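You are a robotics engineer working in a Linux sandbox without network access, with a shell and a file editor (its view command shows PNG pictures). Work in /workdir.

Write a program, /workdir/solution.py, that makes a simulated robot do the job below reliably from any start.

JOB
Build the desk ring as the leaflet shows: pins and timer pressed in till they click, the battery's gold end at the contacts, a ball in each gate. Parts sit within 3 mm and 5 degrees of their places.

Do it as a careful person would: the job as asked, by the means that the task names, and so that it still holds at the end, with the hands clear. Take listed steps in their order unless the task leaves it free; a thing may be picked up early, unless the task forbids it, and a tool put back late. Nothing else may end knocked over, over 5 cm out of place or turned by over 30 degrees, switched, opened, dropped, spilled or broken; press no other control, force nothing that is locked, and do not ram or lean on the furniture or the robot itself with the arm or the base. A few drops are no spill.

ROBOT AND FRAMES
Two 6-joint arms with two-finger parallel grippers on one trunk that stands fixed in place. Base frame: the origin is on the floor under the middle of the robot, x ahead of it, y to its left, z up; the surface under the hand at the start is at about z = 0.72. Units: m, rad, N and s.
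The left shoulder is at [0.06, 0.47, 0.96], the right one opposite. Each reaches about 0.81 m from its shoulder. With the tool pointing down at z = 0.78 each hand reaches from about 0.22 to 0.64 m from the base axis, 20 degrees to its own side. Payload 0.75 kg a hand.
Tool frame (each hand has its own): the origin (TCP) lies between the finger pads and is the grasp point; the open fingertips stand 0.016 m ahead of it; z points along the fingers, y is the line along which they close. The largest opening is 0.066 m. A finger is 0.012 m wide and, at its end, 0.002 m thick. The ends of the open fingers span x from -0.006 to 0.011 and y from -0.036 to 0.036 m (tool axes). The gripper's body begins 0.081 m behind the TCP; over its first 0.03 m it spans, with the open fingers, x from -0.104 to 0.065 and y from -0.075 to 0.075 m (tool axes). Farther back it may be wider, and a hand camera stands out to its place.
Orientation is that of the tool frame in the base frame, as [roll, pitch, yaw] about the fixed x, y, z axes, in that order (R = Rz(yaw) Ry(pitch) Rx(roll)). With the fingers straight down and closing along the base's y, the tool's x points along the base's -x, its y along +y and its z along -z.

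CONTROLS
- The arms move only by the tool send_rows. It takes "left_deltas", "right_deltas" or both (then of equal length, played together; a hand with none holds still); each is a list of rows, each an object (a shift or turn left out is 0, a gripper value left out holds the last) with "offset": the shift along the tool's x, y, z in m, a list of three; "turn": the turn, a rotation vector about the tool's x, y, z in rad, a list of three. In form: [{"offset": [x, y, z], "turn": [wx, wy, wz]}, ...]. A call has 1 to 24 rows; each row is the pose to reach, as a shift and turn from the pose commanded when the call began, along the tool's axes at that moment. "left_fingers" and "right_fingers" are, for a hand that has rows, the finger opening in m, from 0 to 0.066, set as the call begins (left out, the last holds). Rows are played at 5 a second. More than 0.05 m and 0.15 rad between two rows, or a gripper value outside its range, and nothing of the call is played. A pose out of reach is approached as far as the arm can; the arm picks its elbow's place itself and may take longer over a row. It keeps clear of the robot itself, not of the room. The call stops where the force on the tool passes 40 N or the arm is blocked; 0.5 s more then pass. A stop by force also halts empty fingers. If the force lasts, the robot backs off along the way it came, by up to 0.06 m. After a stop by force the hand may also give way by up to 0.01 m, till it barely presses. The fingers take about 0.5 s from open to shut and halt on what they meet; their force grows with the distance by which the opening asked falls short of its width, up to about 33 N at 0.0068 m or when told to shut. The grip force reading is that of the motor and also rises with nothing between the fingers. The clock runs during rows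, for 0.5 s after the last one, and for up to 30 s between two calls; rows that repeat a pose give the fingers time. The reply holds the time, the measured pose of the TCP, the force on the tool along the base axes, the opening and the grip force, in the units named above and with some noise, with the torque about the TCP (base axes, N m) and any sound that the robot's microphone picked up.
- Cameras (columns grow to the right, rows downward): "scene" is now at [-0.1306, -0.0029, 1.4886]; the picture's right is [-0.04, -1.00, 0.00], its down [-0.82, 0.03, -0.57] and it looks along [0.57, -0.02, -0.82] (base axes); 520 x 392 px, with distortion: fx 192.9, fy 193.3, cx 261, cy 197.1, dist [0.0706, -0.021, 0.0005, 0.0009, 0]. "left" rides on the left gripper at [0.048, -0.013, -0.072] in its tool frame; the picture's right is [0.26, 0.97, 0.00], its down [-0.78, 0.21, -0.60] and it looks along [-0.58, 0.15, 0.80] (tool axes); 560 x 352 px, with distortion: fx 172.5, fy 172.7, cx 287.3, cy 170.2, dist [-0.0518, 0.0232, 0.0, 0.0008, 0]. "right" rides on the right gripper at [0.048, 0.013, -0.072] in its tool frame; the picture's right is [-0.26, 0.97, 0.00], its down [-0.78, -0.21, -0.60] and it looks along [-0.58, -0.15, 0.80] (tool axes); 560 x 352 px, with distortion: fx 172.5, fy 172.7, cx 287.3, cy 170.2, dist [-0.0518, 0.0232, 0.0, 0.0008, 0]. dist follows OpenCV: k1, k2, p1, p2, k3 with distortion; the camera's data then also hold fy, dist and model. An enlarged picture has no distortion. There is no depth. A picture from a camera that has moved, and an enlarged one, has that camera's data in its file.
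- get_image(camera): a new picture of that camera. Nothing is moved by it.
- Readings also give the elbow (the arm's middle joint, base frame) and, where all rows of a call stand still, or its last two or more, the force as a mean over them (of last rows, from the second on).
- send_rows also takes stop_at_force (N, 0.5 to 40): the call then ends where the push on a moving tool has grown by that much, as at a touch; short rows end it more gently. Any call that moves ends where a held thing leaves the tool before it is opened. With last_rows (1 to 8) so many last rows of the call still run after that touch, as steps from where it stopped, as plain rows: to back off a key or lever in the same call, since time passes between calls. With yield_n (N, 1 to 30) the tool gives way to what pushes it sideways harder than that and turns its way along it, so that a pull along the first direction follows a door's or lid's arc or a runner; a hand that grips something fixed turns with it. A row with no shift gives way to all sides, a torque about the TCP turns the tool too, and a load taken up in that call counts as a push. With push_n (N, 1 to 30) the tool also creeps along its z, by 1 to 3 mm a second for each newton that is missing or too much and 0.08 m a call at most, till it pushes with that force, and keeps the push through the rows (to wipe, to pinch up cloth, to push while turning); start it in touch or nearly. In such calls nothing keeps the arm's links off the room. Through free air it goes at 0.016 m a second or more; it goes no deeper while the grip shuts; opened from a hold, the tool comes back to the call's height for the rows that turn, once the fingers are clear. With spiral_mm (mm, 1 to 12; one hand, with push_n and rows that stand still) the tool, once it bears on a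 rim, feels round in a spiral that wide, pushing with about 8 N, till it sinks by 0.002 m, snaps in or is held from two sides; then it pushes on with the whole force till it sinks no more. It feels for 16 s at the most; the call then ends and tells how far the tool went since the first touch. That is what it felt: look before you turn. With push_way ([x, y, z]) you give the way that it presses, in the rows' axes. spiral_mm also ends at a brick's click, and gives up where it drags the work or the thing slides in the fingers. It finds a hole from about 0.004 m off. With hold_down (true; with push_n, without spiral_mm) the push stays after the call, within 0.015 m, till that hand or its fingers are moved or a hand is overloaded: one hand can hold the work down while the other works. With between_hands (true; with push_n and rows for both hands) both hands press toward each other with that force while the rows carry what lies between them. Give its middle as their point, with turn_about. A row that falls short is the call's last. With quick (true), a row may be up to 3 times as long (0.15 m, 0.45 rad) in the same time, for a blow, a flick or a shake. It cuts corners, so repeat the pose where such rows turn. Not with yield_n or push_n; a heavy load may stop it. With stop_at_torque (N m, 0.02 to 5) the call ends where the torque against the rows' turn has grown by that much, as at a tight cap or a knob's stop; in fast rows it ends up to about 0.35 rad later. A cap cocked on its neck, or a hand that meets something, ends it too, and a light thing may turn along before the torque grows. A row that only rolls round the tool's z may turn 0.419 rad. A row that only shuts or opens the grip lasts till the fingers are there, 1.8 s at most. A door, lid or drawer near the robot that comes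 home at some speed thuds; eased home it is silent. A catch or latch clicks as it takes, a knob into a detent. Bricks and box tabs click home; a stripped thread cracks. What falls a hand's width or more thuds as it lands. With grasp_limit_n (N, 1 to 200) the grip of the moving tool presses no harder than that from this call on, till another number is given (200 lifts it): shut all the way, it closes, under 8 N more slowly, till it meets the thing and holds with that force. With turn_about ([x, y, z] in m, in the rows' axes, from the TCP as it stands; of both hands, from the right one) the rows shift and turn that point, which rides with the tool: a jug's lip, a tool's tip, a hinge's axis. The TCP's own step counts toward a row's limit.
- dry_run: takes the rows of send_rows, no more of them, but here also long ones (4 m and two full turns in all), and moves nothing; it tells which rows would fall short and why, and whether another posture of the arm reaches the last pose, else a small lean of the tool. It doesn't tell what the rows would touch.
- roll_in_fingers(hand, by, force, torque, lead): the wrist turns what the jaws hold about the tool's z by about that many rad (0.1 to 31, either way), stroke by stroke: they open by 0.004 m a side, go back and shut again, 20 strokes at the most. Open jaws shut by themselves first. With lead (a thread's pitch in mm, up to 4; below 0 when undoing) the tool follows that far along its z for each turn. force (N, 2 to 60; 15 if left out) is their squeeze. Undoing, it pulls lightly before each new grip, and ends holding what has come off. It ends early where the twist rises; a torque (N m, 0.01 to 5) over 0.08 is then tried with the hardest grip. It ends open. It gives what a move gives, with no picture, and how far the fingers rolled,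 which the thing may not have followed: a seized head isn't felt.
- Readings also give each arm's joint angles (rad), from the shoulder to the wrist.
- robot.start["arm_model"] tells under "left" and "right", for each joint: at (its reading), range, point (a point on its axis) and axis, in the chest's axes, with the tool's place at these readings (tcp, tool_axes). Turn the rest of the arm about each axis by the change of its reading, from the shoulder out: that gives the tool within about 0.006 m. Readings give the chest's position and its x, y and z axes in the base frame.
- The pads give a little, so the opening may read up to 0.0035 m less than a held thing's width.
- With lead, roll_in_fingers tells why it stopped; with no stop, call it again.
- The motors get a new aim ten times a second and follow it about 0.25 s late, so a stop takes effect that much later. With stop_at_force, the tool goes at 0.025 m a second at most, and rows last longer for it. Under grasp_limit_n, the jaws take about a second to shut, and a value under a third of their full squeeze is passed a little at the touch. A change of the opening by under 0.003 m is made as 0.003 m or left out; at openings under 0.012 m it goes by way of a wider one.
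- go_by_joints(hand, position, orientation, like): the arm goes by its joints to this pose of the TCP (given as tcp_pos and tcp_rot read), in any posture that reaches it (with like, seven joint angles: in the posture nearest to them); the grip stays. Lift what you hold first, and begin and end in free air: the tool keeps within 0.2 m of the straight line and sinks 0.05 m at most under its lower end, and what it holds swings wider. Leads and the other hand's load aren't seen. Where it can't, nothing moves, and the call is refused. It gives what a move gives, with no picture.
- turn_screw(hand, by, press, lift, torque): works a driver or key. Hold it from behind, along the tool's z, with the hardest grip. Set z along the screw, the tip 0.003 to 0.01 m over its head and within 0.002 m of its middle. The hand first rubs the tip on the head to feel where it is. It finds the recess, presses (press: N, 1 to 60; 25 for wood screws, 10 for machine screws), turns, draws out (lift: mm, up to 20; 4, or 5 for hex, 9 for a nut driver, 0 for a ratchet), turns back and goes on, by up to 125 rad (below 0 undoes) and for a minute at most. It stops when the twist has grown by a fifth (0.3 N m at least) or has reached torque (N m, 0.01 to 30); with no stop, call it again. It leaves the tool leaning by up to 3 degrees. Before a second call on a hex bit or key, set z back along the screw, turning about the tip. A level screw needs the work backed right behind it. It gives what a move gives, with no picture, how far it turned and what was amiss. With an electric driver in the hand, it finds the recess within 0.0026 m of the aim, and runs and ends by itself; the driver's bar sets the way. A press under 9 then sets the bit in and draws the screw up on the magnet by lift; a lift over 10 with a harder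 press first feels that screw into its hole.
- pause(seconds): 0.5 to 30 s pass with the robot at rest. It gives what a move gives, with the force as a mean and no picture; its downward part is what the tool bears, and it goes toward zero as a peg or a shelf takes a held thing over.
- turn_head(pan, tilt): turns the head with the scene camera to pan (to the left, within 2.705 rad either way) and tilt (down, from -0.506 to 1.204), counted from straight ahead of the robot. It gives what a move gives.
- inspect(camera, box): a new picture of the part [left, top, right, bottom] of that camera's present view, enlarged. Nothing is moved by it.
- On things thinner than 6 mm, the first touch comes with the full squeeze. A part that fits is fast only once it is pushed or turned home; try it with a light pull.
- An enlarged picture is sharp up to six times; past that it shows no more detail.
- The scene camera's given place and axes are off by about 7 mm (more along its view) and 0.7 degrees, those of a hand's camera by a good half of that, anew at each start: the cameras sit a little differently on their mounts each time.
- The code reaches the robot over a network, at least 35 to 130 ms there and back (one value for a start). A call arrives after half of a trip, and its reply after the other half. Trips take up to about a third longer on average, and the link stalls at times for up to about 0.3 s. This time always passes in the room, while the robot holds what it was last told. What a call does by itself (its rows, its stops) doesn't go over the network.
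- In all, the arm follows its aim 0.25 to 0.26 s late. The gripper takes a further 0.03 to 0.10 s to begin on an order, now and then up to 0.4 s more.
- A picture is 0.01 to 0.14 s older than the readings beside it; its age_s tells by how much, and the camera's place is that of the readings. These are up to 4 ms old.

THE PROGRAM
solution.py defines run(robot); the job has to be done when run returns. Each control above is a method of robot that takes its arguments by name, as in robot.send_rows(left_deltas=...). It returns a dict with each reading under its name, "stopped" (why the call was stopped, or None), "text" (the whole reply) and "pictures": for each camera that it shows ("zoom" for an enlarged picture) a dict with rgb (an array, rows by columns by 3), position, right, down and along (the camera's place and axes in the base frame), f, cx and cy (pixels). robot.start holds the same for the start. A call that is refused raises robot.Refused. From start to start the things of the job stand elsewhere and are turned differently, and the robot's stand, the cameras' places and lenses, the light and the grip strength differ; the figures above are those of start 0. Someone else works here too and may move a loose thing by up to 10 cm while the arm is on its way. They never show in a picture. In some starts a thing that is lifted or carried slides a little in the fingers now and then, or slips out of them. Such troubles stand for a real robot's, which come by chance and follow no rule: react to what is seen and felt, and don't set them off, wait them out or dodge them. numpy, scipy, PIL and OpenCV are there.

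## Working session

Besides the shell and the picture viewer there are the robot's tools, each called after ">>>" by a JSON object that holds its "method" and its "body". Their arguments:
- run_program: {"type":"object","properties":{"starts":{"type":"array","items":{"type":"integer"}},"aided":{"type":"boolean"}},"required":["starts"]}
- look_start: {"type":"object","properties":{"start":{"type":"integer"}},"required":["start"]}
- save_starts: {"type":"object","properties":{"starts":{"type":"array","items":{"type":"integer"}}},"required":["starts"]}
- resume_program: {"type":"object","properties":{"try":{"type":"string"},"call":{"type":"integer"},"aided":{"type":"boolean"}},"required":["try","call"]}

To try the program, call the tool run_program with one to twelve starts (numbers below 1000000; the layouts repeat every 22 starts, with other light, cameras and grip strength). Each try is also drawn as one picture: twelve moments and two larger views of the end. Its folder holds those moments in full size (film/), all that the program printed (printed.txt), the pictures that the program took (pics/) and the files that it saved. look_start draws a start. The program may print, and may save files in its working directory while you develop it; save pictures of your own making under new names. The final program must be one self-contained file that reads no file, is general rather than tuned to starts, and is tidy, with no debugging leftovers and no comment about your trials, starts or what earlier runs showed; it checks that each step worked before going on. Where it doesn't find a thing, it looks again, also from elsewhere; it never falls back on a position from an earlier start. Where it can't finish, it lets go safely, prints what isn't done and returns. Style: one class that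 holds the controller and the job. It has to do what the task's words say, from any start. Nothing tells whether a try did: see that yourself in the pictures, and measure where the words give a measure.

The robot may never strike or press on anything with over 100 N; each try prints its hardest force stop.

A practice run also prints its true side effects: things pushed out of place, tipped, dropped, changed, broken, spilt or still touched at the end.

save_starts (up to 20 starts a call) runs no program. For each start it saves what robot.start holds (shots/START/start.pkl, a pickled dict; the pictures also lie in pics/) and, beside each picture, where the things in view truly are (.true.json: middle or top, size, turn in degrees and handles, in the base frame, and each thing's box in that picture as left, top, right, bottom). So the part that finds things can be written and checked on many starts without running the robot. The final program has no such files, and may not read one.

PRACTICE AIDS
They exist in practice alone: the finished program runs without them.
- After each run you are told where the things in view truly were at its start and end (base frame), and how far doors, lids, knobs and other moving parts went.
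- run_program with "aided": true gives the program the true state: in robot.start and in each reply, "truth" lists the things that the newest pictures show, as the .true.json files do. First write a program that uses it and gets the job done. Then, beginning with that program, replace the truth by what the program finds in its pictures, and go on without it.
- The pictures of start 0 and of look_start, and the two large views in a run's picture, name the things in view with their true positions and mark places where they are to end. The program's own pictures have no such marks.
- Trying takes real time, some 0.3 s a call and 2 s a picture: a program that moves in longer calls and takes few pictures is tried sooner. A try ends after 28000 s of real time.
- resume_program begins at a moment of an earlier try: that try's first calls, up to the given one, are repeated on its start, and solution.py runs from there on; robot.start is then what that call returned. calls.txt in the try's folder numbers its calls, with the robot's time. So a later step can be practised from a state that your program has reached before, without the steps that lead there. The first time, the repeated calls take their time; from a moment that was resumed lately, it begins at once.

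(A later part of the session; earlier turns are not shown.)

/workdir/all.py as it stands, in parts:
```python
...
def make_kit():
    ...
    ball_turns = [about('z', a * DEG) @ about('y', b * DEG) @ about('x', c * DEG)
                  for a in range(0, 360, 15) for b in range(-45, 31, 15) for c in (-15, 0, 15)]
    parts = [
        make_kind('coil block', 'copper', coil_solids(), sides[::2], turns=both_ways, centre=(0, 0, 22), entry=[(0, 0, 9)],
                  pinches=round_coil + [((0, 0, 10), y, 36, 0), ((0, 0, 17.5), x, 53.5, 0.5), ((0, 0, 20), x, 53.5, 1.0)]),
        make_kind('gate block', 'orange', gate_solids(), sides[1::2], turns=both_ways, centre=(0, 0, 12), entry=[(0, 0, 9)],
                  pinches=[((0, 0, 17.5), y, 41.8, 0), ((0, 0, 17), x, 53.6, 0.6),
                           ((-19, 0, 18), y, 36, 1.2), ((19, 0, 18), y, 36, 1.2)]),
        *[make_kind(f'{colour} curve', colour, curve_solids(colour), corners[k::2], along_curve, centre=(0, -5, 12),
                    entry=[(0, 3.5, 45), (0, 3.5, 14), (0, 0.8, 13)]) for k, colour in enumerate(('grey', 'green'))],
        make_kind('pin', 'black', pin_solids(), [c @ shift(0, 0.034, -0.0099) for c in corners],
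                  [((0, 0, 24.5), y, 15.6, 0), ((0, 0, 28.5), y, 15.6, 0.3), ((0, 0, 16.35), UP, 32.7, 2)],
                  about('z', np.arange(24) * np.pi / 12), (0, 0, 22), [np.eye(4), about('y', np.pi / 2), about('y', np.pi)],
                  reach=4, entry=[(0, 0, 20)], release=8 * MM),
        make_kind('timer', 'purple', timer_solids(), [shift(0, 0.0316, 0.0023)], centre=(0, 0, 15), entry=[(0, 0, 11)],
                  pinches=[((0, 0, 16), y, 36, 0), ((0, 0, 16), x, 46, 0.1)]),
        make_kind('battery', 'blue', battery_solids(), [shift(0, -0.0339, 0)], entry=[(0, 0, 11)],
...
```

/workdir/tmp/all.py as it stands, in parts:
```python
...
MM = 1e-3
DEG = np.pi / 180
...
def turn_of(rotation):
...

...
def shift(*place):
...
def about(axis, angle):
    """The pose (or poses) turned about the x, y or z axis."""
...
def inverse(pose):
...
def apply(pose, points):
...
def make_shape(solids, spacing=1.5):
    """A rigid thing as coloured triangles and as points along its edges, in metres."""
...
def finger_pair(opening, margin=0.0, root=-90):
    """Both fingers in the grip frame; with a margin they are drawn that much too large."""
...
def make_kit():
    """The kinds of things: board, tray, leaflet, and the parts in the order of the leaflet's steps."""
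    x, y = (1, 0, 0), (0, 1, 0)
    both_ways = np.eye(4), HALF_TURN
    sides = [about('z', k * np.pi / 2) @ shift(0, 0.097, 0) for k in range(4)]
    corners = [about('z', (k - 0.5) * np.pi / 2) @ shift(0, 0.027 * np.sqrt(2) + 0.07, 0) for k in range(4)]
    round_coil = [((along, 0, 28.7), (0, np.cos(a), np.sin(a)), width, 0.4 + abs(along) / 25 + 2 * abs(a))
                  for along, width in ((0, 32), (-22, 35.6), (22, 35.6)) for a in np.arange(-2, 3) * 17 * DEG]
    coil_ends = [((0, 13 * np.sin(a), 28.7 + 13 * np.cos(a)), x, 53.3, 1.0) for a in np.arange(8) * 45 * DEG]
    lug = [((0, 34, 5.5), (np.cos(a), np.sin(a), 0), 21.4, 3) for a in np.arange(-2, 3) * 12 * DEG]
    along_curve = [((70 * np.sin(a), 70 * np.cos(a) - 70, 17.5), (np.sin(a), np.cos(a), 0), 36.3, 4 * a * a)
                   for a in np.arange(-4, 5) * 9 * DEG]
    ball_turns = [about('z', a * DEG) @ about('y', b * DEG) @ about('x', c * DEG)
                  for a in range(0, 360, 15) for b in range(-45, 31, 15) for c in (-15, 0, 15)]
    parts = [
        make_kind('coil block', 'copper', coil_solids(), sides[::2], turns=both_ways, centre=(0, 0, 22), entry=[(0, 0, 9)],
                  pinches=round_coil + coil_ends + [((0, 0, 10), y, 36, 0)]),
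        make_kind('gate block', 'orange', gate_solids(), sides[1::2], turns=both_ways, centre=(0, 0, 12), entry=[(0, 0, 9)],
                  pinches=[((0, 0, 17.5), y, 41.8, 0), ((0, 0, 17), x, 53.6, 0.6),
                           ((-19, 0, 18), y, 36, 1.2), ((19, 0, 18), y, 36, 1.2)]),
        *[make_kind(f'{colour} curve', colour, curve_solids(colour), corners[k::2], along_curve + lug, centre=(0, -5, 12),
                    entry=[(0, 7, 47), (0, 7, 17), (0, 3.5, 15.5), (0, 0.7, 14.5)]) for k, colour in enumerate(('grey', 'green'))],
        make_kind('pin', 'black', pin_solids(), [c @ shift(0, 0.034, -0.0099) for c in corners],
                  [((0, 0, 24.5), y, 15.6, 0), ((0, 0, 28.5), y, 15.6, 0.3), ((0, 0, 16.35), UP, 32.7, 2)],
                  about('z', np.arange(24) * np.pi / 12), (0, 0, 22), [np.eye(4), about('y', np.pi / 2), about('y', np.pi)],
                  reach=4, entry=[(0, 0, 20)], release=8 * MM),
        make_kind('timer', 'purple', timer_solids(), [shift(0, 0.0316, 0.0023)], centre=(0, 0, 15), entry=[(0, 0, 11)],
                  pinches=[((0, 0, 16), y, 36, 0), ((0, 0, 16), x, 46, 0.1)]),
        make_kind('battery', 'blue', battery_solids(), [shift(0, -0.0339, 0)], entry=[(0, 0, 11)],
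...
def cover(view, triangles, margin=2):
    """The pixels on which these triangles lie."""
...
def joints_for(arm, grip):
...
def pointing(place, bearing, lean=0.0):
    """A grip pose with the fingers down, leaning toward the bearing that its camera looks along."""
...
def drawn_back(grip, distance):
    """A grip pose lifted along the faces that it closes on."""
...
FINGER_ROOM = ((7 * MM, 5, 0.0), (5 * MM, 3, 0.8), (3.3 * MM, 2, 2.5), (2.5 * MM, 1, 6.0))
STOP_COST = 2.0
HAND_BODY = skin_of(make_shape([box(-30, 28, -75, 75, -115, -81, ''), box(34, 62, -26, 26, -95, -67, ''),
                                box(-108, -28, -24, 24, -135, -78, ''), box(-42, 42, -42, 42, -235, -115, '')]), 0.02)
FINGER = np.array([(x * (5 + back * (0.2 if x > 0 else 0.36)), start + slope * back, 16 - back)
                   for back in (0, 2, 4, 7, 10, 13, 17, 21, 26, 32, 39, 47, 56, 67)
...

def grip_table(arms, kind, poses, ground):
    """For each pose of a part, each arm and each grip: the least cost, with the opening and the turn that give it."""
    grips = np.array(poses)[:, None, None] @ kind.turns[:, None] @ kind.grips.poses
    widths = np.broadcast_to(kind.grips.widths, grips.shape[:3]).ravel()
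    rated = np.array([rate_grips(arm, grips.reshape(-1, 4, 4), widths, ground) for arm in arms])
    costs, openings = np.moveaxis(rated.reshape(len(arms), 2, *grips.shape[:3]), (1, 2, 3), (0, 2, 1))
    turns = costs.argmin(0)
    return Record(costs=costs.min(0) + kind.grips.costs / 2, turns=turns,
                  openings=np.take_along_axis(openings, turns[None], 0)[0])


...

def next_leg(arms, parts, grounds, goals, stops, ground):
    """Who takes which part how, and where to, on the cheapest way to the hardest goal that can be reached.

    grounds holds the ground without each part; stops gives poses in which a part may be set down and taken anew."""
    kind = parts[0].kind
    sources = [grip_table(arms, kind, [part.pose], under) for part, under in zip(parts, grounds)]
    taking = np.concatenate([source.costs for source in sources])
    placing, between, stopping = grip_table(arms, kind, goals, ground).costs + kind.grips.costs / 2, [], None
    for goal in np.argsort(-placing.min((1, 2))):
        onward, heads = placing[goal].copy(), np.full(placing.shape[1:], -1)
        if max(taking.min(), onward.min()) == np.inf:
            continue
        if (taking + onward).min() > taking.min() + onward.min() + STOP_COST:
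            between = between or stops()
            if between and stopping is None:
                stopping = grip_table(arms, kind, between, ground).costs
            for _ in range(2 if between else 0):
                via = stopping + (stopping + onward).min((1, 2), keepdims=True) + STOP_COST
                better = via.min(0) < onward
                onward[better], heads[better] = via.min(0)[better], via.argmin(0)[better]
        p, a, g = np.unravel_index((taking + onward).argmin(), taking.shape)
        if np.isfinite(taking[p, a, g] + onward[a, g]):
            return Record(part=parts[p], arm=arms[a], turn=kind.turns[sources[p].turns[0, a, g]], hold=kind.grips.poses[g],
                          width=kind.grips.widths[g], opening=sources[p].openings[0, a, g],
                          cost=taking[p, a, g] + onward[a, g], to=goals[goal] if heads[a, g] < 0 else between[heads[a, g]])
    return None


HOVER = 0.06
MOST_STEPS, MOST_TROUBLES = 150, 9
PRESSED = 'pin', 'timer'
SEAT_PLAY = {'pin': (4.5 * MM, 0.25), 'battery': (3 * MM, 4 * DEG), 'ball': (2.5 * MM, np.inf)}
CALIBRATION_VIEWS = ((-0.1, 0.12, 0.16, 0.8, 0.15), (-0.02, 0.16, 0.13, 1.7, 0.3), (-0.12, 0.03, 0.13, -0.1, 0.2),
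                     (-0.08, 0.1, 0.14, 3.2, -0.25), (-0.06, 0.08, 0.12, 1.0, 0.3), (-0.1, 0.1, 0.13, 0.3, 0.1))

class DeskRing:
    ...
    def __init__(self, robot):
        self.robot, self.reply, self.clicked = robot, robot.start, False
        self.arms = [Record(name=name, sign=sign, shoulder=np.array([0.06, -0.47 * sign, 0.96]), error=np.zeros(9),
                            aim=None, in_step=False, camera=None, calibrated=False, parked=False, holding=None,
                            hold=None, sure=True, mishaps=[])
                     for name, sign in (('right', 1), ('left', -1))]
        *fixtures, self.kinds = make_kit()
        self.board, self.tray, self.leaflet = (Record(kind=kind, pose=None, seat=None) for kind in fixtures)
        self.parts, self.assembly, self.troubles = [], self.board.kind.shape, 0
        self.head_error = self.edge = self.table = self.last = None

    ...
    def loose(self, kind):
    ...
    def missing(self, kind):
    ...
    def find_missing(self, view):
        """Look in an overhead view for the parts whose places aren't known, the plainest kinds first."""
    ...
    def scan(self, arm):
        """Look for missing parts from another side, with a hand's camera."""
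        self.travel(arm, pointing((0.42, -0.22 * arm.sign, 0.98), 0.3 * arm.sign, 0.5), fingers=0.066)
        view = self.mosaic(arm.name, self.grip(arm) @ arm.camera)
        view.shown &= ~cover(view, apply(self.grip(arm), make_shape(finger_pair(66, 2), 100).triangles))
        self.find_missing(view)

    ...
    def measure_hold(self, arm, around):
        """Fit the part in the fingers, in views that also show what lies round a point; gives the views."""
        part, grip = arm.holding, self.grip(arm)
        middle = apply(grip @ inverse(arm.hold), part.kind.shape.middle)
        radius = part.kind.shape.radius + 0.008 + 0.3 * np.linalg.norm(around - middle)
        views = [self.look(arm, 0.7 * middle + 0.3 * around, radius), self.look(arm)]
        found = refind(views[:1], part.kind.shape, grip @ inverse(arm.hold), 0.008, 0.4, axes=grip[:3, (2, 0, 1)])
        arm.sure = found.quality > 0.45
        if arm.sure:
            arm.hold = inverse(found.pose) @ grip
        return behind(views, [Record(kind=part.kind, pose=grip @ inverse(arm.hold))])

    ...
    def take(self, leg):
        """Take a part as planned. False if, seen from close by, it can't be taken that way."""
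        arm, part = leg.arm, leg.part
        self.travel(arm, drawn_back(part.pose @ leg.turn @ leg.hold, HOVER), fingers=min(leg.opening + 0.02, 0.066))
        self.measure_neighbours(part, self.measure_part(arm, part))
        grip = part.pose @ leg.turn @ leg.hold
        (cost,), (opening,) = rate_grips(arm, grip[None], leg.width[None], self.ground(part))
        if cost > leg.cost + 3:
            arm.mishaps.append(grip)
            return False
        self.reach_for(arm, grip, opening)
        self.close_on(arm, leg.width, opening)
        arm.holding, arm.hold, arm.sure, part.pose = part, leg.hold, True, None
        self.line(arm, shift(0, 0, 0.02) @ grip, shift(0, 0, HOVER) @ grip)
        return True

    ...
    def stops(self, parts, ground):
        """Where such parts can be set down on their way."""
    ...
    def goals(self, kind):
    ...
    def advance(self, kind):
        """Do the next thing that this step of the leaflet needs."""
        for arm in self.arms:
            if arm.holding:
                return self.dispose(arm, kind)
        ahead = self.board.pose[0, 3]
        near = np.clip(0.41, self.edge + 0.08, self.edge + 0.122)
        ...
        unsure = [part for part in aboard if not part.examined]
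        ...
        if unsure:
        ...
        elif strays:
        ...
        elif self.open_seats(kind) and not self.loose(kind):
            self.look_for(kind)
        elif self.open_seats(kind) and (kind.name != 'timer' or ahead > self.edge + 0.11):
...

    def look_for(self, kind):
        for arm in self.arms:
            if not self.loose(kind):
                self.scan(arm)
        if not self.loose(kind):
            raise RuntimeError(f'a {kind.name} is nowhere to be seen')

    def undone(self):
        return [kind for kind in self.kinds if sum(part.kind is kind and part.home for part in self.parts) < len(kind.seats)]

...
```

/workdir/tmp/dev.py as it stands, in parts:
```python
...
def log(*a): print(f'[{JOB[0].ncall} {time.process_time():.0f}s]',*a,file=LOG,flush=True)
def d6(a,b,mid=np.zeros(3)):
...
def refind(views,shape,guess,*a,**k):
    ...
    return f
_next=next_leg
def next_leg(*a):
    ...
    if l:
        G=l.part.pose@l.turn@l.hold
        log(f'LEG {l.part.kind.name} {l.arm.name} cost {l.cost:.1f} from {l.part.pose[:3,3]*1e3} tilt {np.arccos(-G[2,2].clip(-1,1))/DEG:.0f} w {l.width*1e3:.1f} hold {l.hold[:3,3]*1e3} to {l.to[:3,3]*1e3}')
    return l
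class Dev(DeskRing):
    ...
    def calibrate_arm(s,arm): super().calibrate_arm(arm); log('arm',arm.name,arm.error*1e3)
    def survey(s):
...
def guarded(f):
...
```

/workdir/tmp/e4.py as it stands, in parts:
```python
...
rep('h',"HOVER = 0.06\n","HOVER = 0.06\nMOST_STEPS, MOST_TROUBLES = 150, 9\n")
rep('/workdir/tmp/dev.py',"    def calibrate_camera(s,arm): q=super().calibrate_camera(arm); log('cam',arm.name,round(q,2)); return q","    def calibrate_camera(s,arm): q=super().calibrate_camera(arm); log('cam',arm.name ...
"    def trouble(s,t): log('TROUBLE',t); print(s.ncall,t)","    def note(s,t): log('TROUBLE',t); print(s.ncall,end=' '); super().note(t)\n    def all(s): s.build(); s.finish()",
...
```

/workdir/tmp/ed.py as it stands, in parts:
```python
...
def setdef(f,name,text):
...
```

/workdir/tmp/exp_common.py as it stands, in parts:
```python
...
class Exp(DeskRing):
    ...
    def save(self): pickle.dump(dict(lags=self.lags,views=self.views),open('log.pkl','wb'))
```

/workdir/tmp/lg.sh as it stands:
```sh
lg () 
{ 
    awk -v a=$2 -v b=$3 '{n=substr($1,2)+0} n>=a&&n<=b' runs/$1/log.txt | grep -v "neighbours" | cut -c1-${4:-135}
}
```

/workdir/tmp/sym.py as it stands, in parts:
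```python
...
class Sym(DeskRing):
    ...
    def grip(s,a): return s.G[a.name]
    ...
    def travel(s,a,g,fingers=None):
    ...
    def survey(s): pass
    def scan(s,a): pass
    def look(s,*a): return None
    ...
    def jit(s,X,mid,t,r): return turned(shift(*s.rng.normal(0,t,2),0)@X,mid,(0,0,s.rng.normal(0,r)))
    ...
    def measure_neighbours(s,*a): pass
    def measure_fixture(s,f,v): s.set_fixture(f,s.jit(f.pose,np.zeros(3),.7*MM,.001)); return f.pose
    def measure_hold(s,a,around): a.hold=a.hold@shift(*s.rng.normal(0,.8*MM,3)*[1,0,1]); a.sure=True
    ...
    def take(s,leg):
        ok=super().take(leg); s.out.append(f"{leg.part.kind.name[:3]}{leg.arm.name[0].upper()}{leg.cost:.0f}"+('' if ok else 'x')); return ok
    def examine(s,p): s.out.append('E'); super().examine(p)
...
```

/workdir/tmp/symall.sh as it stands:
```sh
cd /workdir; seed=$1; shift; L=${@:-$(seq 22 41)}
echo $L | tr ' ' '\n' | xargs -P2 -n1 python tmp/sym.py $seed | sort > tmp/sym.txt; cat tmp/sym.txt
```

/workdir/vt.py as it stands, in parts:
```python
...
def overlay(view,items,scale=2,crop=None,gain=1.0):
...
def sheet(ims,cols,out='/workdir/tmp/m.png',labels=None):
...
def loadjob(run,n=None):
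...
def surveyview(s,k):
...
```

View /workdir/tmp/m.png

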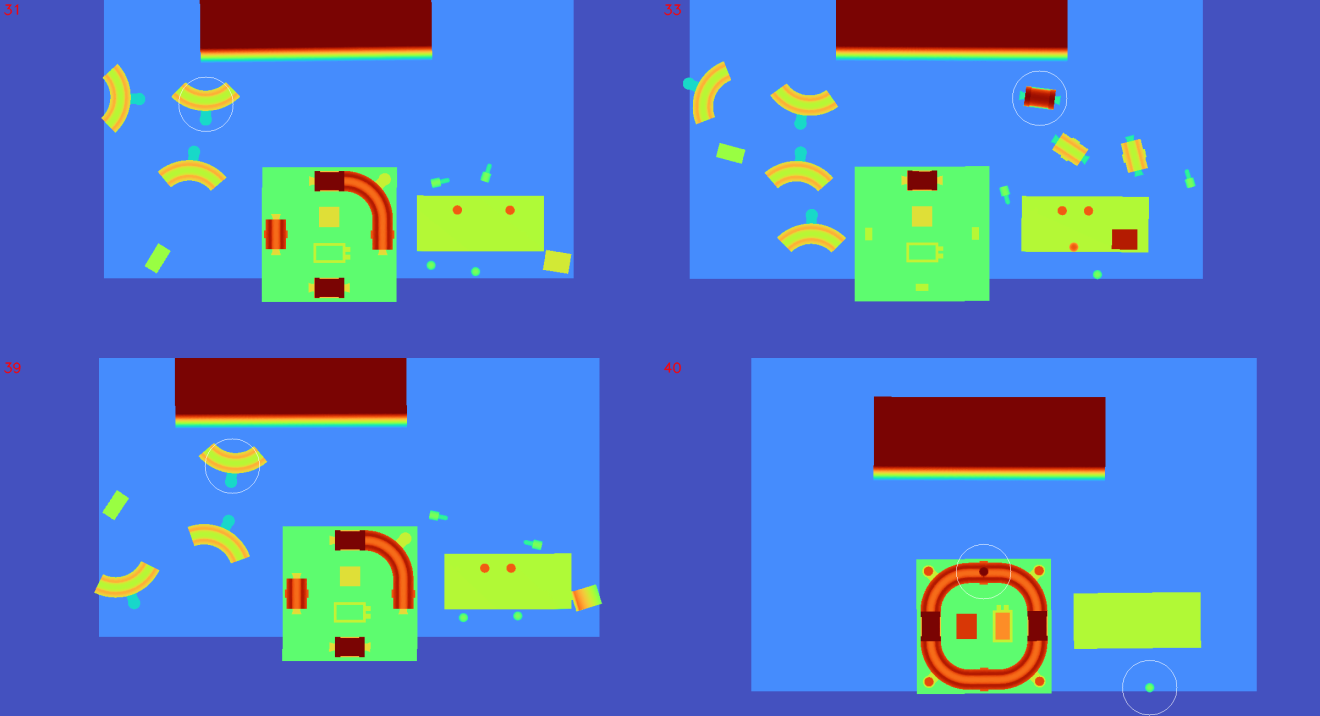

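```bash
cd /workdir; python - <<'E'
from tmp.ed import *
rep('c',"""    lug = [((0, 34, 5.5), (np.cos(a), np.sin(a), 0), 21.4, 3) for a in np.arange(-2, 3) * 12 * DEG]
""","","along_curve + lug, centre","along_curve, centre")
rep('g',"""STOP_COST = 2.0
""","""STOP_COST = 2.0
SKEWS = [shift(0, 0, 0.0125) @ about('z', twist) @ about('x', tilt) @ shift(0, 0, -0.0125)
         for twist, tilt in itertools.product((0, -0.24, 0.24), (0, -0.17, 0.17))]
""",
"def grip_table(arms, kind, poses, ground):","def grip_table(arms, kind, poses, ground, skew=SKEWS[0]):",
"@ kind.turns[:, None] @ kind.grips.poses\n","@ kind.turns[:, None] @ (kind.grips.poses @ skew)\n")
setdef('g','next_leg','''
def next_leg(arms, parts, grounds, goals, stops, ground):
    """Who takes which part how, and where to, on the cheapest way to the hardest goal that can be reached.

    grounds holds the ground without each part; stops gives poses in which a part may be set down and taken anew.
    A part that no hand can take squarely is taken a little askew, to be set down nearer."""
    kind = parts[0].kind
    for skews, detour in ((SKEWS[:1], 0), (SKEWS[1:], 20)):
        sources = [(part, skew, grip_table(arms, kind, [part.pose], under, skew))
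                   for part, under in zip(parts, grounds) for skew in skews]
        taking = np.concatenate([table.costs + 12 * np.linalg.norm(turn_of(skew)) for _, skew, table in sources])
        if taking.min() < np.inf:
            break
    placing, between, stopping = grip_table(arms, kind, goals, ground).costs + kind.grips.costs / 2, [], None
    for goal in np.argsort(-placing.min((1, 2))):
        onward, heads = placing[goal] + detour, np.full(placing.shape[1:], -1)
        if max(taking.min(), onward.min()) == np.inf:
            continue
        if (taking + onward).min() > taking.min() + placing[goal].min() + STOP_COST:
            between = between or stops()
            if between and stopping is None:
                stopping = grip_table(arms, kind, between, ground).costs
            for _ in range(2 if between else 0):
                via = stopping + (stopping + np.minimum(onward, placing[goal])).min((1, 2), keepdims=True) + STOP_COST
                better = via.min(0) < onward
                onward[better], heads[better] = via.min(0)[better], via.argmin(0)[better]
        p, a, g = np.unravel_index((taking + onward).argmin(), taking.shape)
        if np.isfinite(taking[p, a, g] + onward[a, g]):
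            part, skew, table = sources[p]
            return Record(part=part, arm=arms[a], turn=kind.turns[table.turns[0, a, g]], hold=kind.grips.poses[g],
                          skew=skew, width=kind.grips.widths[g], opening=table.openings[0, a, g],
                          cost=taking[p, a, g] + onward[a, g], to=goals[goal] if heads[a, g] < 0 else between[heads[a, g]])
    return None
''')
rep('i',"""        arm, part = leg.arm, leg.part
        self.travel(arm, drawn_back(part.pose @ leg.turn @ leg.hold, HOVER),""","""        arm, part, hold = leg.arm, leg.part, leg.hold @ leg.skew
        self.travel(arm, drawn_back(part.pose @ leg.turn @ hold, HOVER),""",
"        grip = part.pose @ leg.turn @ leg.hold\n","        grip = part.pose @ leg.turn @ hold\n",
"arm.holding, arm.hold, arm.sure, part.pose = part, leg.hold, True, None","arm.holding, arm.hold, arm.square_hold, arm.sure, part.pose = part, hold, leg.hold, True, None",
"""        found = refind(views[:1], part.kind.shape, grip @ inverse(arm.hold), 0.008, 0.4, axes=grip[:3, (2, 0, 1)])
""","""        holds = [arm.hold] + [arm.square_hold] * (abs(arm.hold[:3, 1] @ arm.square_hold[:3, 1]) < 0.995)
        found = max((refind(views[:1], part.kind.shape, grip @ inverse(hold), 0.008, 0.4, axes=grip[:3, (2, 0, 1)])
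                     for hold in holds), key=lambda found: found.quality)
""")
rep('h',"hold=None, sure=True,","hold=None, square_hold=None, sure=True,")
rep('/workdir/tmp/dev.py',"hold {l.hold[:3,3]*1e3} to","hold {l.hold[:3,3]*1e3} skew {turn_of(l.skew)/DEG} to")
rep('/workdir/tmp/sym.py',"""+('' if ok else 'x'))""","""+('' if ok else 'x')+('' if leg.skew[0,0]+leg.skew[1,1]>1.999 else 'S'))""",
"s.jit(f.pose,np.zeros(3),.7*MM,.001)","s.jit(f.pose,np.zeros(3),.5*MM,.001)")
E
bash tmp/symall.sh 0 31 32 33 39 40
```

```text
31 OK  45s B batL0 B coiR4 coiR8 gatR1 gatR3 gatL0 greL14 greR6 greL10S greL0 greL0 greL1 pinR6 pinR7 pinR11 pinL9 pinR10 pinR6 P P B P P timR2 P batL2 balR3 balR7 balL3
32 OK  39s B coiR3 coiR2 gatR2 gatL0 gatR5 greL15 greL9 greR7 greL9S greL0 greL0 greL1 pinR5 pinR6 pinR6 pinR8 pinR6 P P B P P timR2 P batL1 balR3 balR7 balL3
33 OK  55s B coiR4 coiL0 coiR12S coiL0 gatR1 gatR2 gatL0 greL2 greL4 greL0 greL1 pinR4 pinR6 pinL4 pinR9 pinL7 pinR11 pinL6 P P B P P timR5 timL3 P batL1 balR5 balL3 balR5
39 OK  37s B coiR2 coiR9 gatR3 gatR4 greR8 greL11S greL0 greL1 greL2 pinR5 pinR0 pinR9 pinR6 pinR12 pinR6 P P B P P timR1 P batL2 balR6 balR4
40 OK  24s B coiR0 coiR2 coiL0 gatR1 gatR1 greL0 greL0 greL7 greL0 pinR1 pinR1 pinR0 pinR9 pinR7 P P P P timR0 P batL2 balR5 balR3
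```

```bash
cd /workdir; . tmp/lg.sh; lg 021_start25 318 392 220; ls runs/021_start25/pics | awk -F_ '$1>=340&&$1<=372' | tr '\n' ' '
```

```text
[318 98s]   travel right [410.    6.5 813.9] [ 0.2 -0.5 -0.6][-0.   0.2  0. ]
[320 98s]   fit#89 hold pin q0.88 n146 [ 0.   0.2 -0.3][-0.1  0.   0.1]
[320 98s]   fit#90 fixture board q0.71 n612 [-0.5  2.1  1.1][-0.1  0.1 -0.3]
[321 98s]   line put [1.1 6.1 9.3][ 1.1 -0.7  0.2] F [-1.8  0.2  9.2] w14.5 [-0.  -0.  -1.5]
[323 99s]   line let_go [-1.  -1.4 -4.2][-0.2  0.2  0.1] F [-0.1 -0.4 -1.8] w29.5 
[325 99s]   fit#91 part pin q0.73 n187 [0.5 5.7 0.8][-0.3 -0.7 -1. ]
[325 99s]   fit#92 fixture board q0.73 n606 [-0.1  0.2  0.8][-0.1  0.1  0.2]
[325 99s] PUT pin seat None [95.5 43.4  1.4][-90.2  -0.4  -2.5]
[325 105s] LEG pin left cost 8.1 from [409.3  -8.6 742. ] tilt 45 w 15.6 hold [ 8.5  0.  33. ] to [511.3 169.3 732.1]
[327 105s]   travel right [ 300. -600. 1030.] [ 0.6 -1.5 -4.3][ 0.5  1.  -0.2]
[328 105s]   travel left [409.1  24.4 810.3] [-3.5 -0.  -4.1][ 0.4  0.3 -0.3]
[330 105s]   fit#93 part pin q0.70 n167 [ 2.1 -1.   1. ][-0.2 -0.1  0.5]
[331 105s]   line approach [-2.9 -0.7 -1.1][-0.1  0.2  0. ] F [-1.9  1.9  3.4] w25.5 
[332 105s]   line approach [-3.5 -0.4 -5.8][ 0.4  0.1 -0.2] F [ 2.6 -3.9 -2.6] w25.5 
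[333 105s]   line approach [-3.7 -1.  -1.8][-0.   0.3 -0.1] F [-2.4  2.3  3.3] w25.5 
[335 105s]   line take [-3.5 -0.5 -5.9][ 0.1  0.3 -0.4] F [ 2.6 -2.2 -2.9] w14.5 
[337 105s]   travel left [513.4 177.5 825.1] [-2.9 -0.1 -4.5][ 0.3  0.1 -0.2]
[339 106s]   fit#94 hold pin q0.82 n111 [0.2 0.6 0.2][-0.3  0.1  0. ]
[339 106s]   fit#95 fixture board q0.73 n802 [ 0.4 -0.9  0.7][-0.  0. -0.]
[340 106s]   line approach [-2.3 -0.  -2.2][ 0.1  0.2 -0.2] F [-4.9  2.4  3.4] w14.5 
[341 106s]   line approach [-1.9  0.3 -5. ][ 0.4  0.2 -0.1] F [ 5.2 -1.1 -2.4] w14.5 
[342 106s]   line approach [-3.4  0.3 -4.2][ 0.2  0.2 -0.2] F [-4.5  1.   1.8] w14.5 
[343 106s]   line approach [-2.2  0.4 -5. ][ 0.1  0.1 -0.2] F [ 5.8 -2.1 -2.8] w14.5 
[344 106s]   line approach [-3.5  0.8 -3.8][ 0.4  0.5 -0.4] F [-5.   2.1  1.1] w14.5 
[345 106s]   line insert [-3.8  0.9 -3.3][ 0.2  0.5 -0.4] F [-9.9  5.5  5.4] w14.5 None
[347 106s]   line let_go [-1.4  0.6 -4.9][ 0.5 -0.  -0.2] F [ 2.9 -1.1 -2.3] w25.5 
[349 106s]   fit#96 part pin q0.69 n146 [-0.8  0.4  1.2][ 0.2  0.4 -3. ]
[349 107s]   fit#97 fixture board q0.75 n597 [-0.7 -0.   0.5][-0.1 -0.1  0.3]
[349 107s] PUT pin seat 1 [ 0.3 -0.1  8.7][ 0.3  0.4 -3.3]
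[350 107s]   travel left [ 300.  600. 1030.] [ 0.6  0.8 -5.6][-0.4  0.6 -0. ]
[351 107s]   travel right [ 420. -220.  980.] [ 0.2 -0.4 -0.1][-0.2  0.3  0.2]
[358 112s]   travel right [ 300. -600. 1030.] [ 1.1 -1.  -4.7][ 0.5  0.7 -0.2]
[359 112s]   travel left [420. 220. 980.] [-3.   0.2 -3.4][ 0.1  0.3 -0. ]
[365 118s] TROUBLE a pin is nowhere to be seen
[366 119s]   travel left [ 300.  600. 1030.] [-0.1  0.1 -6.3][-0.6  1.  -0.2]
[377 125s] SURVEY edge 0.296 board [412.5  65.9] -89 missing [] [('batt', 360, 462, 720), ('pin', 515, -33, 731), ('pin', 310, 164, 732), ('pin', 511, 169, 733), ('ball', 327, -212, 728), ('ball', 365, -194, 748), ('time
[377 125s] LEG pin right cost 0.1 from [ 415.4 -162.6  722.7] tilt 0 w 15.6 hold [ 0.   0.  36.5] to [314.4 -37.  732.1]
[379 125s]   travel right [ 415.4 -162.6  819.2] [ 0.4 -0.5  0.3][-0.1 -0.2 -0.1]
[381 125s]   fit#98 part pin q0.81 n148 [-2.5  0.5  1.1][ 0.1 -0.2 -9.4]
[382 126s]   line approach [ 0.9 -0.   0.5][ 0.1 -0.2 -0.1] F [ 0.2 -0.5  2. ] w30.0 
[384 126s]   line take [-0.7 -1.2 -3.8][-0.3  0.2 -0.1] F [-0.2 -0.6 -2.5] w14.5 
[385 126s]   travel right [314.4 -37.  828.6] [ 0.2 -0.6 -0.5][-0.1 -0.   0.1]
[387 126s]   fit#101 hold pin q0.75 n107 [ 0.5  0.6 -0.4][ 0.1  0.  -0. ]
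[387 126s]   fit#102 fixture board q0.73 n493 [-0.6  1.2  0.5][-0.2  0.2 -0.1]
[388 126s]   line approach [-0.9 -0.9 -1.4][-0.4  0.1  0.3] F [-0.2 -0.5  1.1] w14.5 
[389 126s]   line insert [-0.5 -0.4  0.9][-0.1  0.1  0. ] F [-0.3  0.3  3.7] w14.5 None
[391 126s]   line let_go [ 0.  -0.4 -4.2][-0.5  0.3  0. ] F [ 0.1 -0.2 -2.3] w29.5 
341_zoom.json 341_zoom.png 342_left.json 342_left.png 349_zoom.json 349_zoom.png 350_left.json 350_left.png 354_zoom.json 354_zoom.png 355_right.json 355_right.png 360_zoom.json 360_zoom.png 361_right.json 361_right.png 365_zoom.json 365_zoom.png 366_right.json 366_right.png 371_zoom.json 371_zoom.png 372_left.json 372_left.png 
```

```bash
cd /workdir; python - <<'E'
from tmp.ed import *
rep('i',"self.travel(arm, pointing((0.42, -0.22 * arm.sign, 0.98), 0.3 * arm.sign, 0.5), fingers=0.066)","self.travel(arm, pointing((0.33, -0.25 * arm.sign, 0.98), 0, -0.25), fingers=0.066)")
setdef('i','look_for','''
    def look_for(self, kind):
        self.survey()
        for arm in self.arms:
            if not self.loose(kind):
                self.scan(arm)
        if not self.loose(kind):
            raise RuntimeError(f'a {kind.name} is nowhere to be seen')
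''')
E
python - <<'E'
from vt import *
j=loadjob('021_start25',60)
for a in j.arms:
    print(joints_for(a,pointing((0.33, -0.25 * a.sign, 0.98), 0, -0.25)))
E
cat > solution.py <<'E'
exec(open('/workdir/tmp/dev.py').read())
def test(j):
    j.survey(); old=list(j.parts)
    _m=j.mosaic
    def mosaic(c,p):
        v=_m(c,p); cv2.imwrite(f'scan_{c}.jpg',v.tone.clip(0,255).astype(np.uint8)[...,::-1]); return v
    j.mosaic=mosaic
    for arm in j.arms:
        j.calibrate_arm(arm); j.parts=[]; j.scan(arm)
        for p in j.parts:
            o=min((q for q in old if q.kind is p.kind),key=lambda q:np.linalg.norm((q.pose-p.pose)[:3,3]),default=None)
            log(arm.name,p.kind.name,p.pose[:3,3]*1e3,o and d6(p.pose,o.pose,p.kind.shape.middle))
        j.parts=old
def run(robot): j=Dev(robot); guarded(lambda:test(j))
E
```

```text
[0.5804 0.1118 1.7252 0.1353 1.5117 0.5494]
[0.6158 0.1609 1.6601 0.1221 1.5311 0.5688]
```

>>> {"method": "run_program", "body": {"starts": [25,36], "aided": true}}

```text
start 25: the program ran to its end; ended at 126 s after 58 calls; force stops 0; side effects: none; picture: runs/022_start25/film.png
truly, at the start (base frame, m): ring board middle [0.476, 0.052, 0.732], turned -90.0 degrees; coil block middle [0.645, -0.242, 0.743], turned 131.0 degrees; gate block middle [0.564, -0.14, 0.735], turned -85.0 degrees; coil block middle [0.693, -0.337, 0.743], turned 144.0 degrees; gate block middle [0.543, -0.285, 0.735], turned 66.0 degrees; grey ring curve middle [0.368, 0.282, 0.734], turned -76.0 degrees; green ring curve middle [0.481, 0.284, 0.734], turned -94.0 degrees; grey ring curve middle [0.585, 0.288, 0.734], turned 87.0 degrees; green ring curve middle [0.598, 0.472, 0.734], turned 128.0 degrees; runner ball middle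 [0.356, -0.201, 0.748], turned 150.0 degrees; runner ball middle [0.321, -0.22, 0.728], turned -52.0 degrees; battery pack middle [0.368, 0.454, 0.729], turned -107.0 degrees; ring pin middle [0.47, -0.148, 0.728], turned -99.0 degrees; ring pin middle [0.41, -0.171, 0.74], turned -95.0 degrees; ring pin middle [0.465, -0.287, 0.728], turned 45.0 degrees; ring pin middle [0.533, -0.366, 0.728], turned -20.0 degrees
truly, at the end (base frame, m): ring board middle [0.476, 0.052, 0.732], turned -90.0 degrees; coil block middle [0.645, -0.242, 0.743], turned 131.0 degrees; gate block middle [0.564, -0.14, 0.735], turned -85.0 degrees; coil block middle [0.693, -0.337, 0.743], turned 144.0 degrees; gate block middle [0.543, -0.285, 0.735], turned 66.0 degrees; grey ring curve middle [0.368, 0.282, 0.734], turned -76.0 degrees; green ring curve middle [0.481, 0.284, 0.734], turned -94.0 degrees; grey ring curve middle [0.585, 0.288, 0.734], turned 87.0 degrees; green ring curve middle [0.598, 0.472, 0.734], turned 128.0 degrees; runner ball middle [0.356, -0.201, 0.748], turned 150.0 degrees; runner ball middle [0.321, -0.22, 0.728], turned -52.0 degrees; battery pack middle [0.368, 0.454, 0.729], turned -107.0 degrees; ring pin middle [0.47, -0.148, 0.728], turned -99.0 degrees; ring pin middle [0.41, -0.171, 0.74], turned -95.0 degrees; ring pin middle [0.465, -0.287, 0.728], turned 45.0 degrees; ring pin middle [0.533, -0.366, 0.728], turned -20.0 degrees
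calls 58 cpu 288 MB 504 undone ['coil block', 'gate block', 'grey curve', 'green curve', 'pin', 'timer', 'battery', 'ball']

start 36: the program ran to its end; ended at 129 s after 58 calls; force stops 0; side effects: none; picture: runs/022_start36/film.png
truly, at the start (base frame, m): ring board middle [0.456, 0.013, 0.732], turned -88.0 degrees; coil block middle [0.702, -0.246, 0.743], turned -8.0 degrees; gate block middle [0.457, -0.183, 0.735], turned -53.0 degrees; coil block middle [0.456, -0.445, 0.743], turned 123.0 degrees; gate block middle [0.495, -0.303, 0.735], turned -124.0 degrees; grey ring curve middle [0.326, 0.247, 0.734], turned -88.0 degrees; green ring curve middle [0.431, 0.241, 0.734], turned -99.0 degrees; grey ring curve middle [0.547, 0.24, 0.734], turned -92.0 degrees; green ring curve middle [0.521, 0.409, 0.734], turned -72.0 degrees; runner ball middle [0.287, -0.126, 0.728], turned 97.0 degrees; battery pack middle [0.313, 0.396, 0.729], turned 78.0 degrees; ring pin middle [0.337, -0.14, 0.728], turned 133.0 degrees; ring pin middle [0.37, -0.233, 0.74], turned -90.0 degrees; ring pin middle [0.37, -0.281, 0.74], turned -90.0 degrees; ring pin middle [0.419, -0.259, 0.728], turned 161.0 degrees; lap timer middle [0.276, -0.351, 0.736], turned -136.0 degrees
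truly, at the end (base frame, m): ring board middle [0.456, 0.013, 0.732], turned -88.0 degrees; coil block middle [0.702, -0.246, 0.743], turned -8.0 degrees; gate block middle [0.457, -0.183, 0.735], turned -53.0 degrees; coil block middle [0.456, -0.445, 0.743], turned 123.0 degrees; gate block middle [0.495, -0.303, 0.735], turned -124.0 degrees; grey ring curve middle [0.326, 0.247, 0.734], turned -88.0 degrees; green ring curve middle [0.431, 0.241, 0.734], turned -99.0 degrees; grey ring curve middle [0.547, 0.24, 0.734], turned -92.0 degrees; green ring curve middle [0.521, 0.409, 0.734], turned -72.0 degrees; runner ball middle [0.283, -0.211, 0.728], turned 95.0 degrees; battery pack middle [0.313, 0.396, 0.729], turned 78.0 degrees; ring pin middle [0.337, -0.14, 0.728], turned 133.0 degrees; ring pin middle [0.37, -0.233, 0.74], turned -90.0 degrees; ring pin middle [0.37, -0.281, 0.74], turned -90.0 degrees; ring pin middle [0.419, -0.259, 0.728], turned 161.0 degrees; lap timer middle [0.276, -0.351, 0.736], turned -136.0 degrees
calls 58 cpu 246 MB 506 undone ['coil block', 'gate block', 'grey curve', 'green curve', 'pin', 'timer', 'battery', 'ball']
```

```bash
cd /workdir; grep -v "travel" runs/022_start25/log.txt | cut -c1-330;  grep -v "travel" runs/022_start36/log.txt | cut -c1-330; python - <<'E'
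from vt import *
sheet([cv2.resize(np.array(Image.open(f'runs/022_start{n}/scan_{a}.jpg')),None,fx=.5,fy=.5,interpolation=cv2.INTER_AREA) for n in(25,36) for a in('left','right')],2)
E
```

```text
[13 32s] SURVEY edge 0.295 board [476.7  62. ] -89 missing ['pin'] [('gree', 474, 295, 720), ('gree', 598, 488, 720), ('coil', 700, -324, 720), ('coil', 650, -229, 720), ('gate', 549, -274, 720), ('gate', 568, -128, 720), ('batt', 364, 463, 720), ('time', 356, -273, 740), ('grey', 361, 289, 720), ('grey', 589, 300, 720), ('pin',
[15 33s] cam right True
[24 34s] arm right [ 5.3 -0.6 -1.2  0.   1.1 15.   3.7  8.4 -0. ]
[35 171s] right coil block [ 648.2 -226.6  719.8] [-2.2  2.7 -0. ][  -0.    0. -180.]
[35 171s] right coil block [ 697.6 -321.   719.9] [-2.   2.7 -0. ][-0. -0.  0.]
[35 171s] right gate block [ 547.  -271.1  720. ] [-2.4  2.5  0. ][ 0.  -0.   0.2]
[35 171s] right gate block [ 565.4 -125.5  720. ] [-2.4  2.6  0. ][ 0. -0.  0.]
[35 171s] right timer [ 356.1 -272.5  739.8] [ 0.4  0.5 -0.1][-0.  -0.   0.2]
[35 171s] right pin [ 553.3 -357.1  728. ] [-2.3  2.2  0. ][-0.  -0.   0.2]
[35 171s] right pin [ 480.1 -263.2  728. ] [-2.2  2.3 -0. ][0.  0.  0.2]
[35 171s] right ball [ 356.9 -190.6  748. ] [-3.5  2.2  0. ][ 0.  -0.   0.4]
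[35 171s] right ball [ 326.2 -210.5  728. ] [0.  1.6 0. ][ 0.   0.  -0.1]
[37 172s] cam left True
[47 173s] arm left [-28.   -0.4  -0.6  12.5  -2.8  -2.   -9.1   0.6   0.5]
[58 288s] left green curve [471.2 293.1 719.9] [-2.4 -1.5 -0.1][-0.  0. -0.]
[58 288s] left battery [362.1 461.4 720. ] [-2.1 -1.3  0. ][0.  0.  0.5]
[58 288s] left grey curve [585.9 298.2 719.9] [-2.8 -1.8 -0.1][-0.   0.  -0.1]
[58 288s] left grey curve [358.4 288.  719.9] [-2.3 -1.1 -0.1][-0.  -0.   0.1]
[58 288s] left pin [ 412.  -164.   722.7] [-61.9 -25.7  11.1][ 62.  -74.2 -64.2]
[13 34s] SURVEY edge 0.243 board [455.5   3.3] -88 missing [] [('gree', 514, 397, 720), ('gree', 425, 231, 720), ('coil', 455, -455, 720), ('coil', 702, -256, 720), ('gate', 495, -313, 720), ('gate', 456, -193, 720), ('batt', 312, 386, 720), ('time', 276, -363, 727), ('grey', 540, 230, 720), ('grey', 319, 236, 720), ('pin', 325,
[15 35s] cam right True
[24 35s] arm right [  2.5  -0.3  -0.6 -41.4 -21.2 -73.9 -10.7  -4.2   0.3]
[35 166s] right coil block [ 698.3 -254.5  719.8] [-3.6  1.4 -0.2][  -0.1    0.1 -179.9]
[35 166s] right gate block [ 491.3 -312.   720. ] [-3.3  1.4 -0. ][-0. -0. -0.]
[35 166s] right gate block [ 452.7 -191.7  720. ] [-3.3  1.4  0. ][-0.  -0.  -0.1]
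[35 166s] right timer [ 276.  -361.5  724.3] [-1.8  0.2 -3.4][ 5.6 -9.5  8.2]
[35 166s] right pin [ 321.9 -137.3  728. ] [-3.4  1.5 -0. ][0. 0. 0.]
[35 166s] right pin [ 399.4 -262.2  728. ] [-3.4  1.4  0. ][-0.  -0.   0.1]
[35 166s] right ball [ 278.7 -219.9  728. ] [-3.3  1.4  0. ][-0.  -0.   0.2]
[35 166s] right ball [ 282.7 -134.8  728. ] [-3.5  1.5 -0. ][ 0.  -0.  -0.1]
[37 166s] cam left True
[47 167s] arm left [-11.2  -1.4  -1.1  -3.4   6.5  42.7  -5.9 -16.    0.7]
[58 246s] left green curve [511.9 396.1 720.2] [-2.4 -0.8  0.1][ 0.  -0.   0.2]
[58 246s] left green curve [422.3 230.  720. ] [-2.8 -1.4  0.1][-0. -0.  0.]
[58 246s] left battery [309.4 384.3 720. ] [-2.7 -1.6 -0. ][0.  0.  0.8]
[58 246s] left grey curve [537.8 229.1 720.1] [-2.3 -1.2  0.1][ 0.  -0.   0.1]
[58 246s] left grey curve [316.5 234.7 719.9] [-2.8 -1.6 -0.1][-0.  -0.   0.2]
[58 246s] left pin [ 321.  -139.1  728. ] [-2.8  1.4  0. ][0.  0.  7.8]
[58 246s] left ball [ 283.6 -136.7  728. ] [-2.6 -0.4  0. ][-0.   0.  -0.2]
```

View /workdir/tmp/m.png

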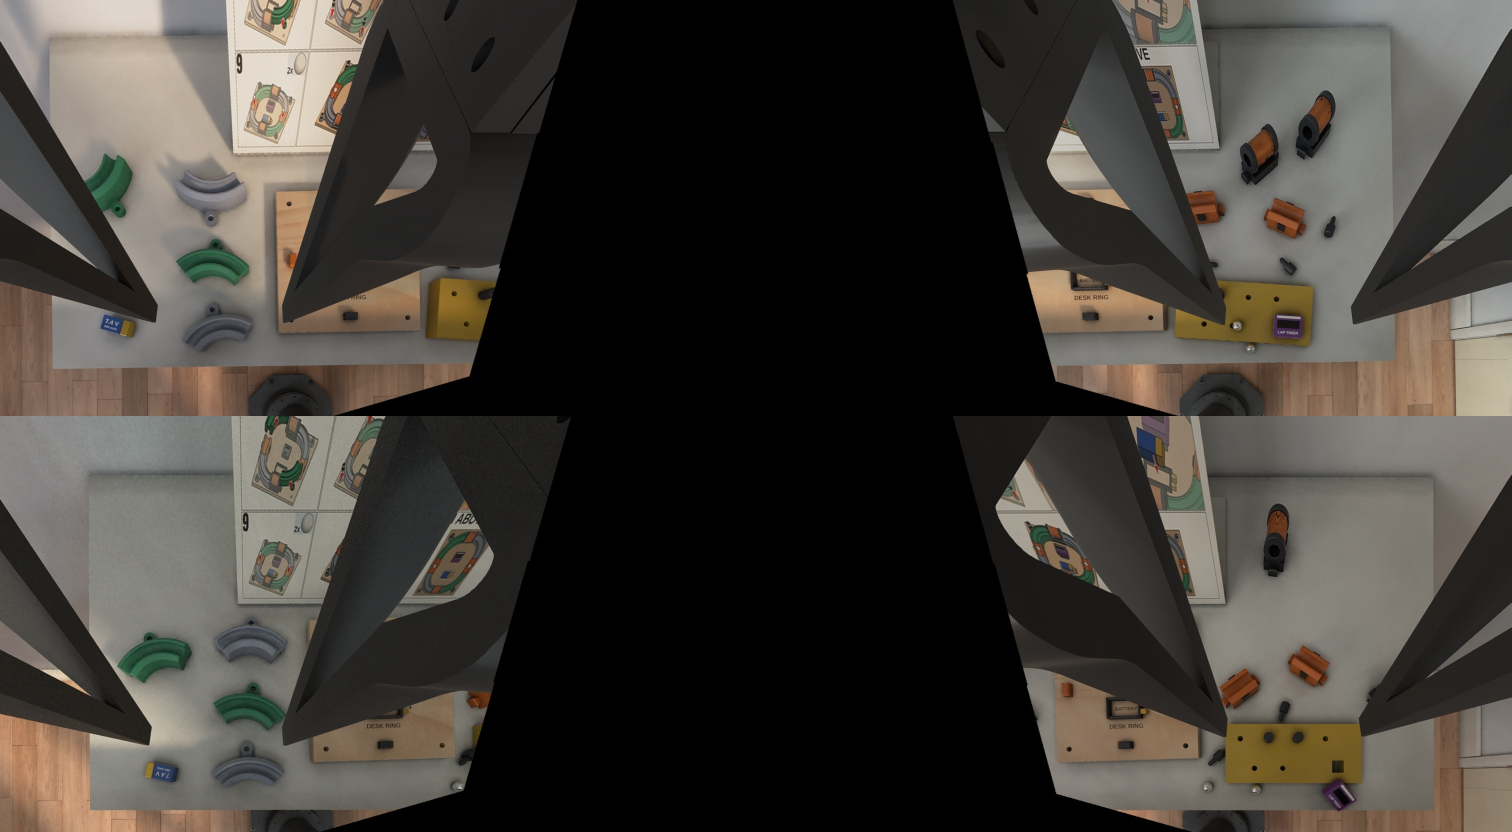

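```bash
cd /workdir; python - <<'E'
from tmp.ed import *
setdef('i','scan','''
    def scan(self, arm, aside):
        """Look for missing parts across the table, with a hand's camera."""
        self.travel(arm, pointing((0.45, -aside * arm.sign, 1.0), arm.sign * np.pi / 2, 0.35), fingers=0.066)
        view = self.mosaic(arm.name, self.grip(arm) @ arm.camera)
        view.shown &= ~cover(view, apply(self.grip(arm), make_shape(finger_pair(66, 2), 100).triangles))
        self.find_missing(view)
''')
rep('i',"""        for arm in self.arms:
            if not self.loose(kind):
                self.scan(arm)
""","""        for arm, aside in itertools.product(self.arms, (0.3, 0.6)):
            if not self.loose(kind):
                self.scan(arm, aside)
""")
rep('/workdir/tmp/sym.py',"def scan(s,a)","def scan(s,*a)")
E
python - <<'E'
from vt import *
import time
j=loadjob('021_start25',60)
for a in j.arms:
    for y in (.3,.6): print(joints_for(a,pointing((0.45, -y * a.sign, 1.0), a.sign*np.pi/2, .35)))
j=loadjob('021_start25',47); print(j.n)
v=surveyview(j,0); j.parts=[p for p in j.parts if p.kind.name not in('pin','ball')]
import vt
g0=guess_at
def ga(view,kind,pixel,rests,floor,*a,**k):
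    f=g0(view,kind,pixel,rests,floor,*a,**k)
    if kind.name=='pin': print(pixel,floor,len(rests),apply(f.pose,kind.centre),f.pose[:3,2].round(1),'q %.2f n %d m %.2f'%(f.quality,f.count,f.merit))
    return f
vt.guess_at=ga
t=time.time(); j.find_missing(v); print(time.time()-t,[k.name for k in j.kinds if j.missing(k)])
im=overlay(v,[(p.kind.shape,p.pose) for p in j.parts if p.kind.name in('pin','ball')],2)
Image.fromarray(im[900:1500,1600:2500]).save('tmp/m.png')
E
```

```text
[ 0.2372  0.1501  1.6199  0.3562  1.3005 -1.4261]
[-0.4913  0.281   1.4348  0.311   1.5954 -2.0898]
[ 0.2849  0.1967  1.5566  0.3403  1.315  -1.3912]
[-0.4268  0.3046  1.4006  0.3027  1.5997 -2.0419]
46
(906, 523) 0.72 2 [ 0.4752 -0.1329  0.728 ] [ 0.2  1.  -0. ] q 0.81 n 167 m 1.24
(1070, 531) 0.72 2 [ 0.4675 -0.2814  0.728 ] [-0.7 -0.7  0. ] q 0.76 n 191 m 1.15
(1150, 456) 0.72 2 [ 0.5352 -0.3526  0.728 ] [-0.9  0.3  0. ] q 0.85 n 184 m 1.27
(682, 401) 0.72 2 [0.5846 0.0658 0.728 ] [-0.1  1.  -0. ] q 0.37 n 171 m 0.63
(686, 622) 0.734 2 [0.3727 0.0563 0.7387] [-0. -0.  1.] q 0.42 n 131 m 0.72
(686, 622) 0.74 2 [0.3688 0.0558 0.7447] [ 0. -0.  1.] q 0.39 n 150 m 0.64
(1157, 436) 0.72 2 [ 0.5353 -0.3526  0.728 ] [-0.9  0.3  0. ] q 0.85 n 184 m 1.27
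(906, 523) 0.72 4 [ 0.4752 -0.1299  0.7245] [-0.3  0.1  0.9] q 0.50 n 155 m 0.90
(1070, 531) 0.72 4 [ 0.4667 -0.2855  0.7243] [-0.4  0.1  0.9] q 0.45 n 150 m 0.80
(1150, 456) 0.72 4 [ 0.5362 -0.3535  0.7244] [-0.3  0.2  0.9] q 0.61 n 161 m 1.02
(682, 401) 0.72 4 [0.5806 0.0681 0.7243] [-0.4  0.   0.9] q 0.41 n 158 m 0.68
(686, 622) 0.72 4 [0.3846 0.0661 0.7244] [-0.3 -0.1  0.9] q 0.51 n 86 m 0.89
(686, 622) 0.734 4 [0.3761 0.0565 0.7384] [-0.3 -0.1  0.9] q 0.44 n 140 m 0.75
(686, 622) 0.74 4 [0.3717 0.0624 0.7445] [-0.3 -0.   1. ] q 0.44 n 138 m 0.75
(1157, 436) 0.72 4 [ 0.5362 -0.3535  0.7244] [-0.3  0.2  0.9] q 0.61 n 161 m 1.02
(906, 523) 0.72 1 [ 0.4718 -0.1293  0.7308] [ 0. -0. -1.] q 0.38 n 190 m 0.70
(1070, 531) 0.72 1 [ 0.4637 -0.2804  0.7308] [ 0. -0. -1.] q 0.32 n 187 m 0.61
(1150, 456) 0.72 1 [ 0.5327 -0.3515  0.7308] [-0. -0. -1.] q 0.38 n 193 m 0.76
(682, 401) 0.72 1 [0.5795 0.0679 0.7308] [ 0.  0. -1.] q 0.30 n 187 m 0.52
(686, 622) 0.734 1 [0.3716 0.0563 0.7448] [-0.  0. -1.] q 0.31 n 162 m 0.55
(686, 622) 0.74 1 [0.3678 0.056  0.7508] [-0.  0. -1.] q 0.28 n 184 m 0.50
(1157, 436) 0.72 1 [ 0.5327 -0.3514  0.7308] [-0. -0. -1.] q 0.39 n 192 m 0.77
7.881690263748169 ['pin']
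```

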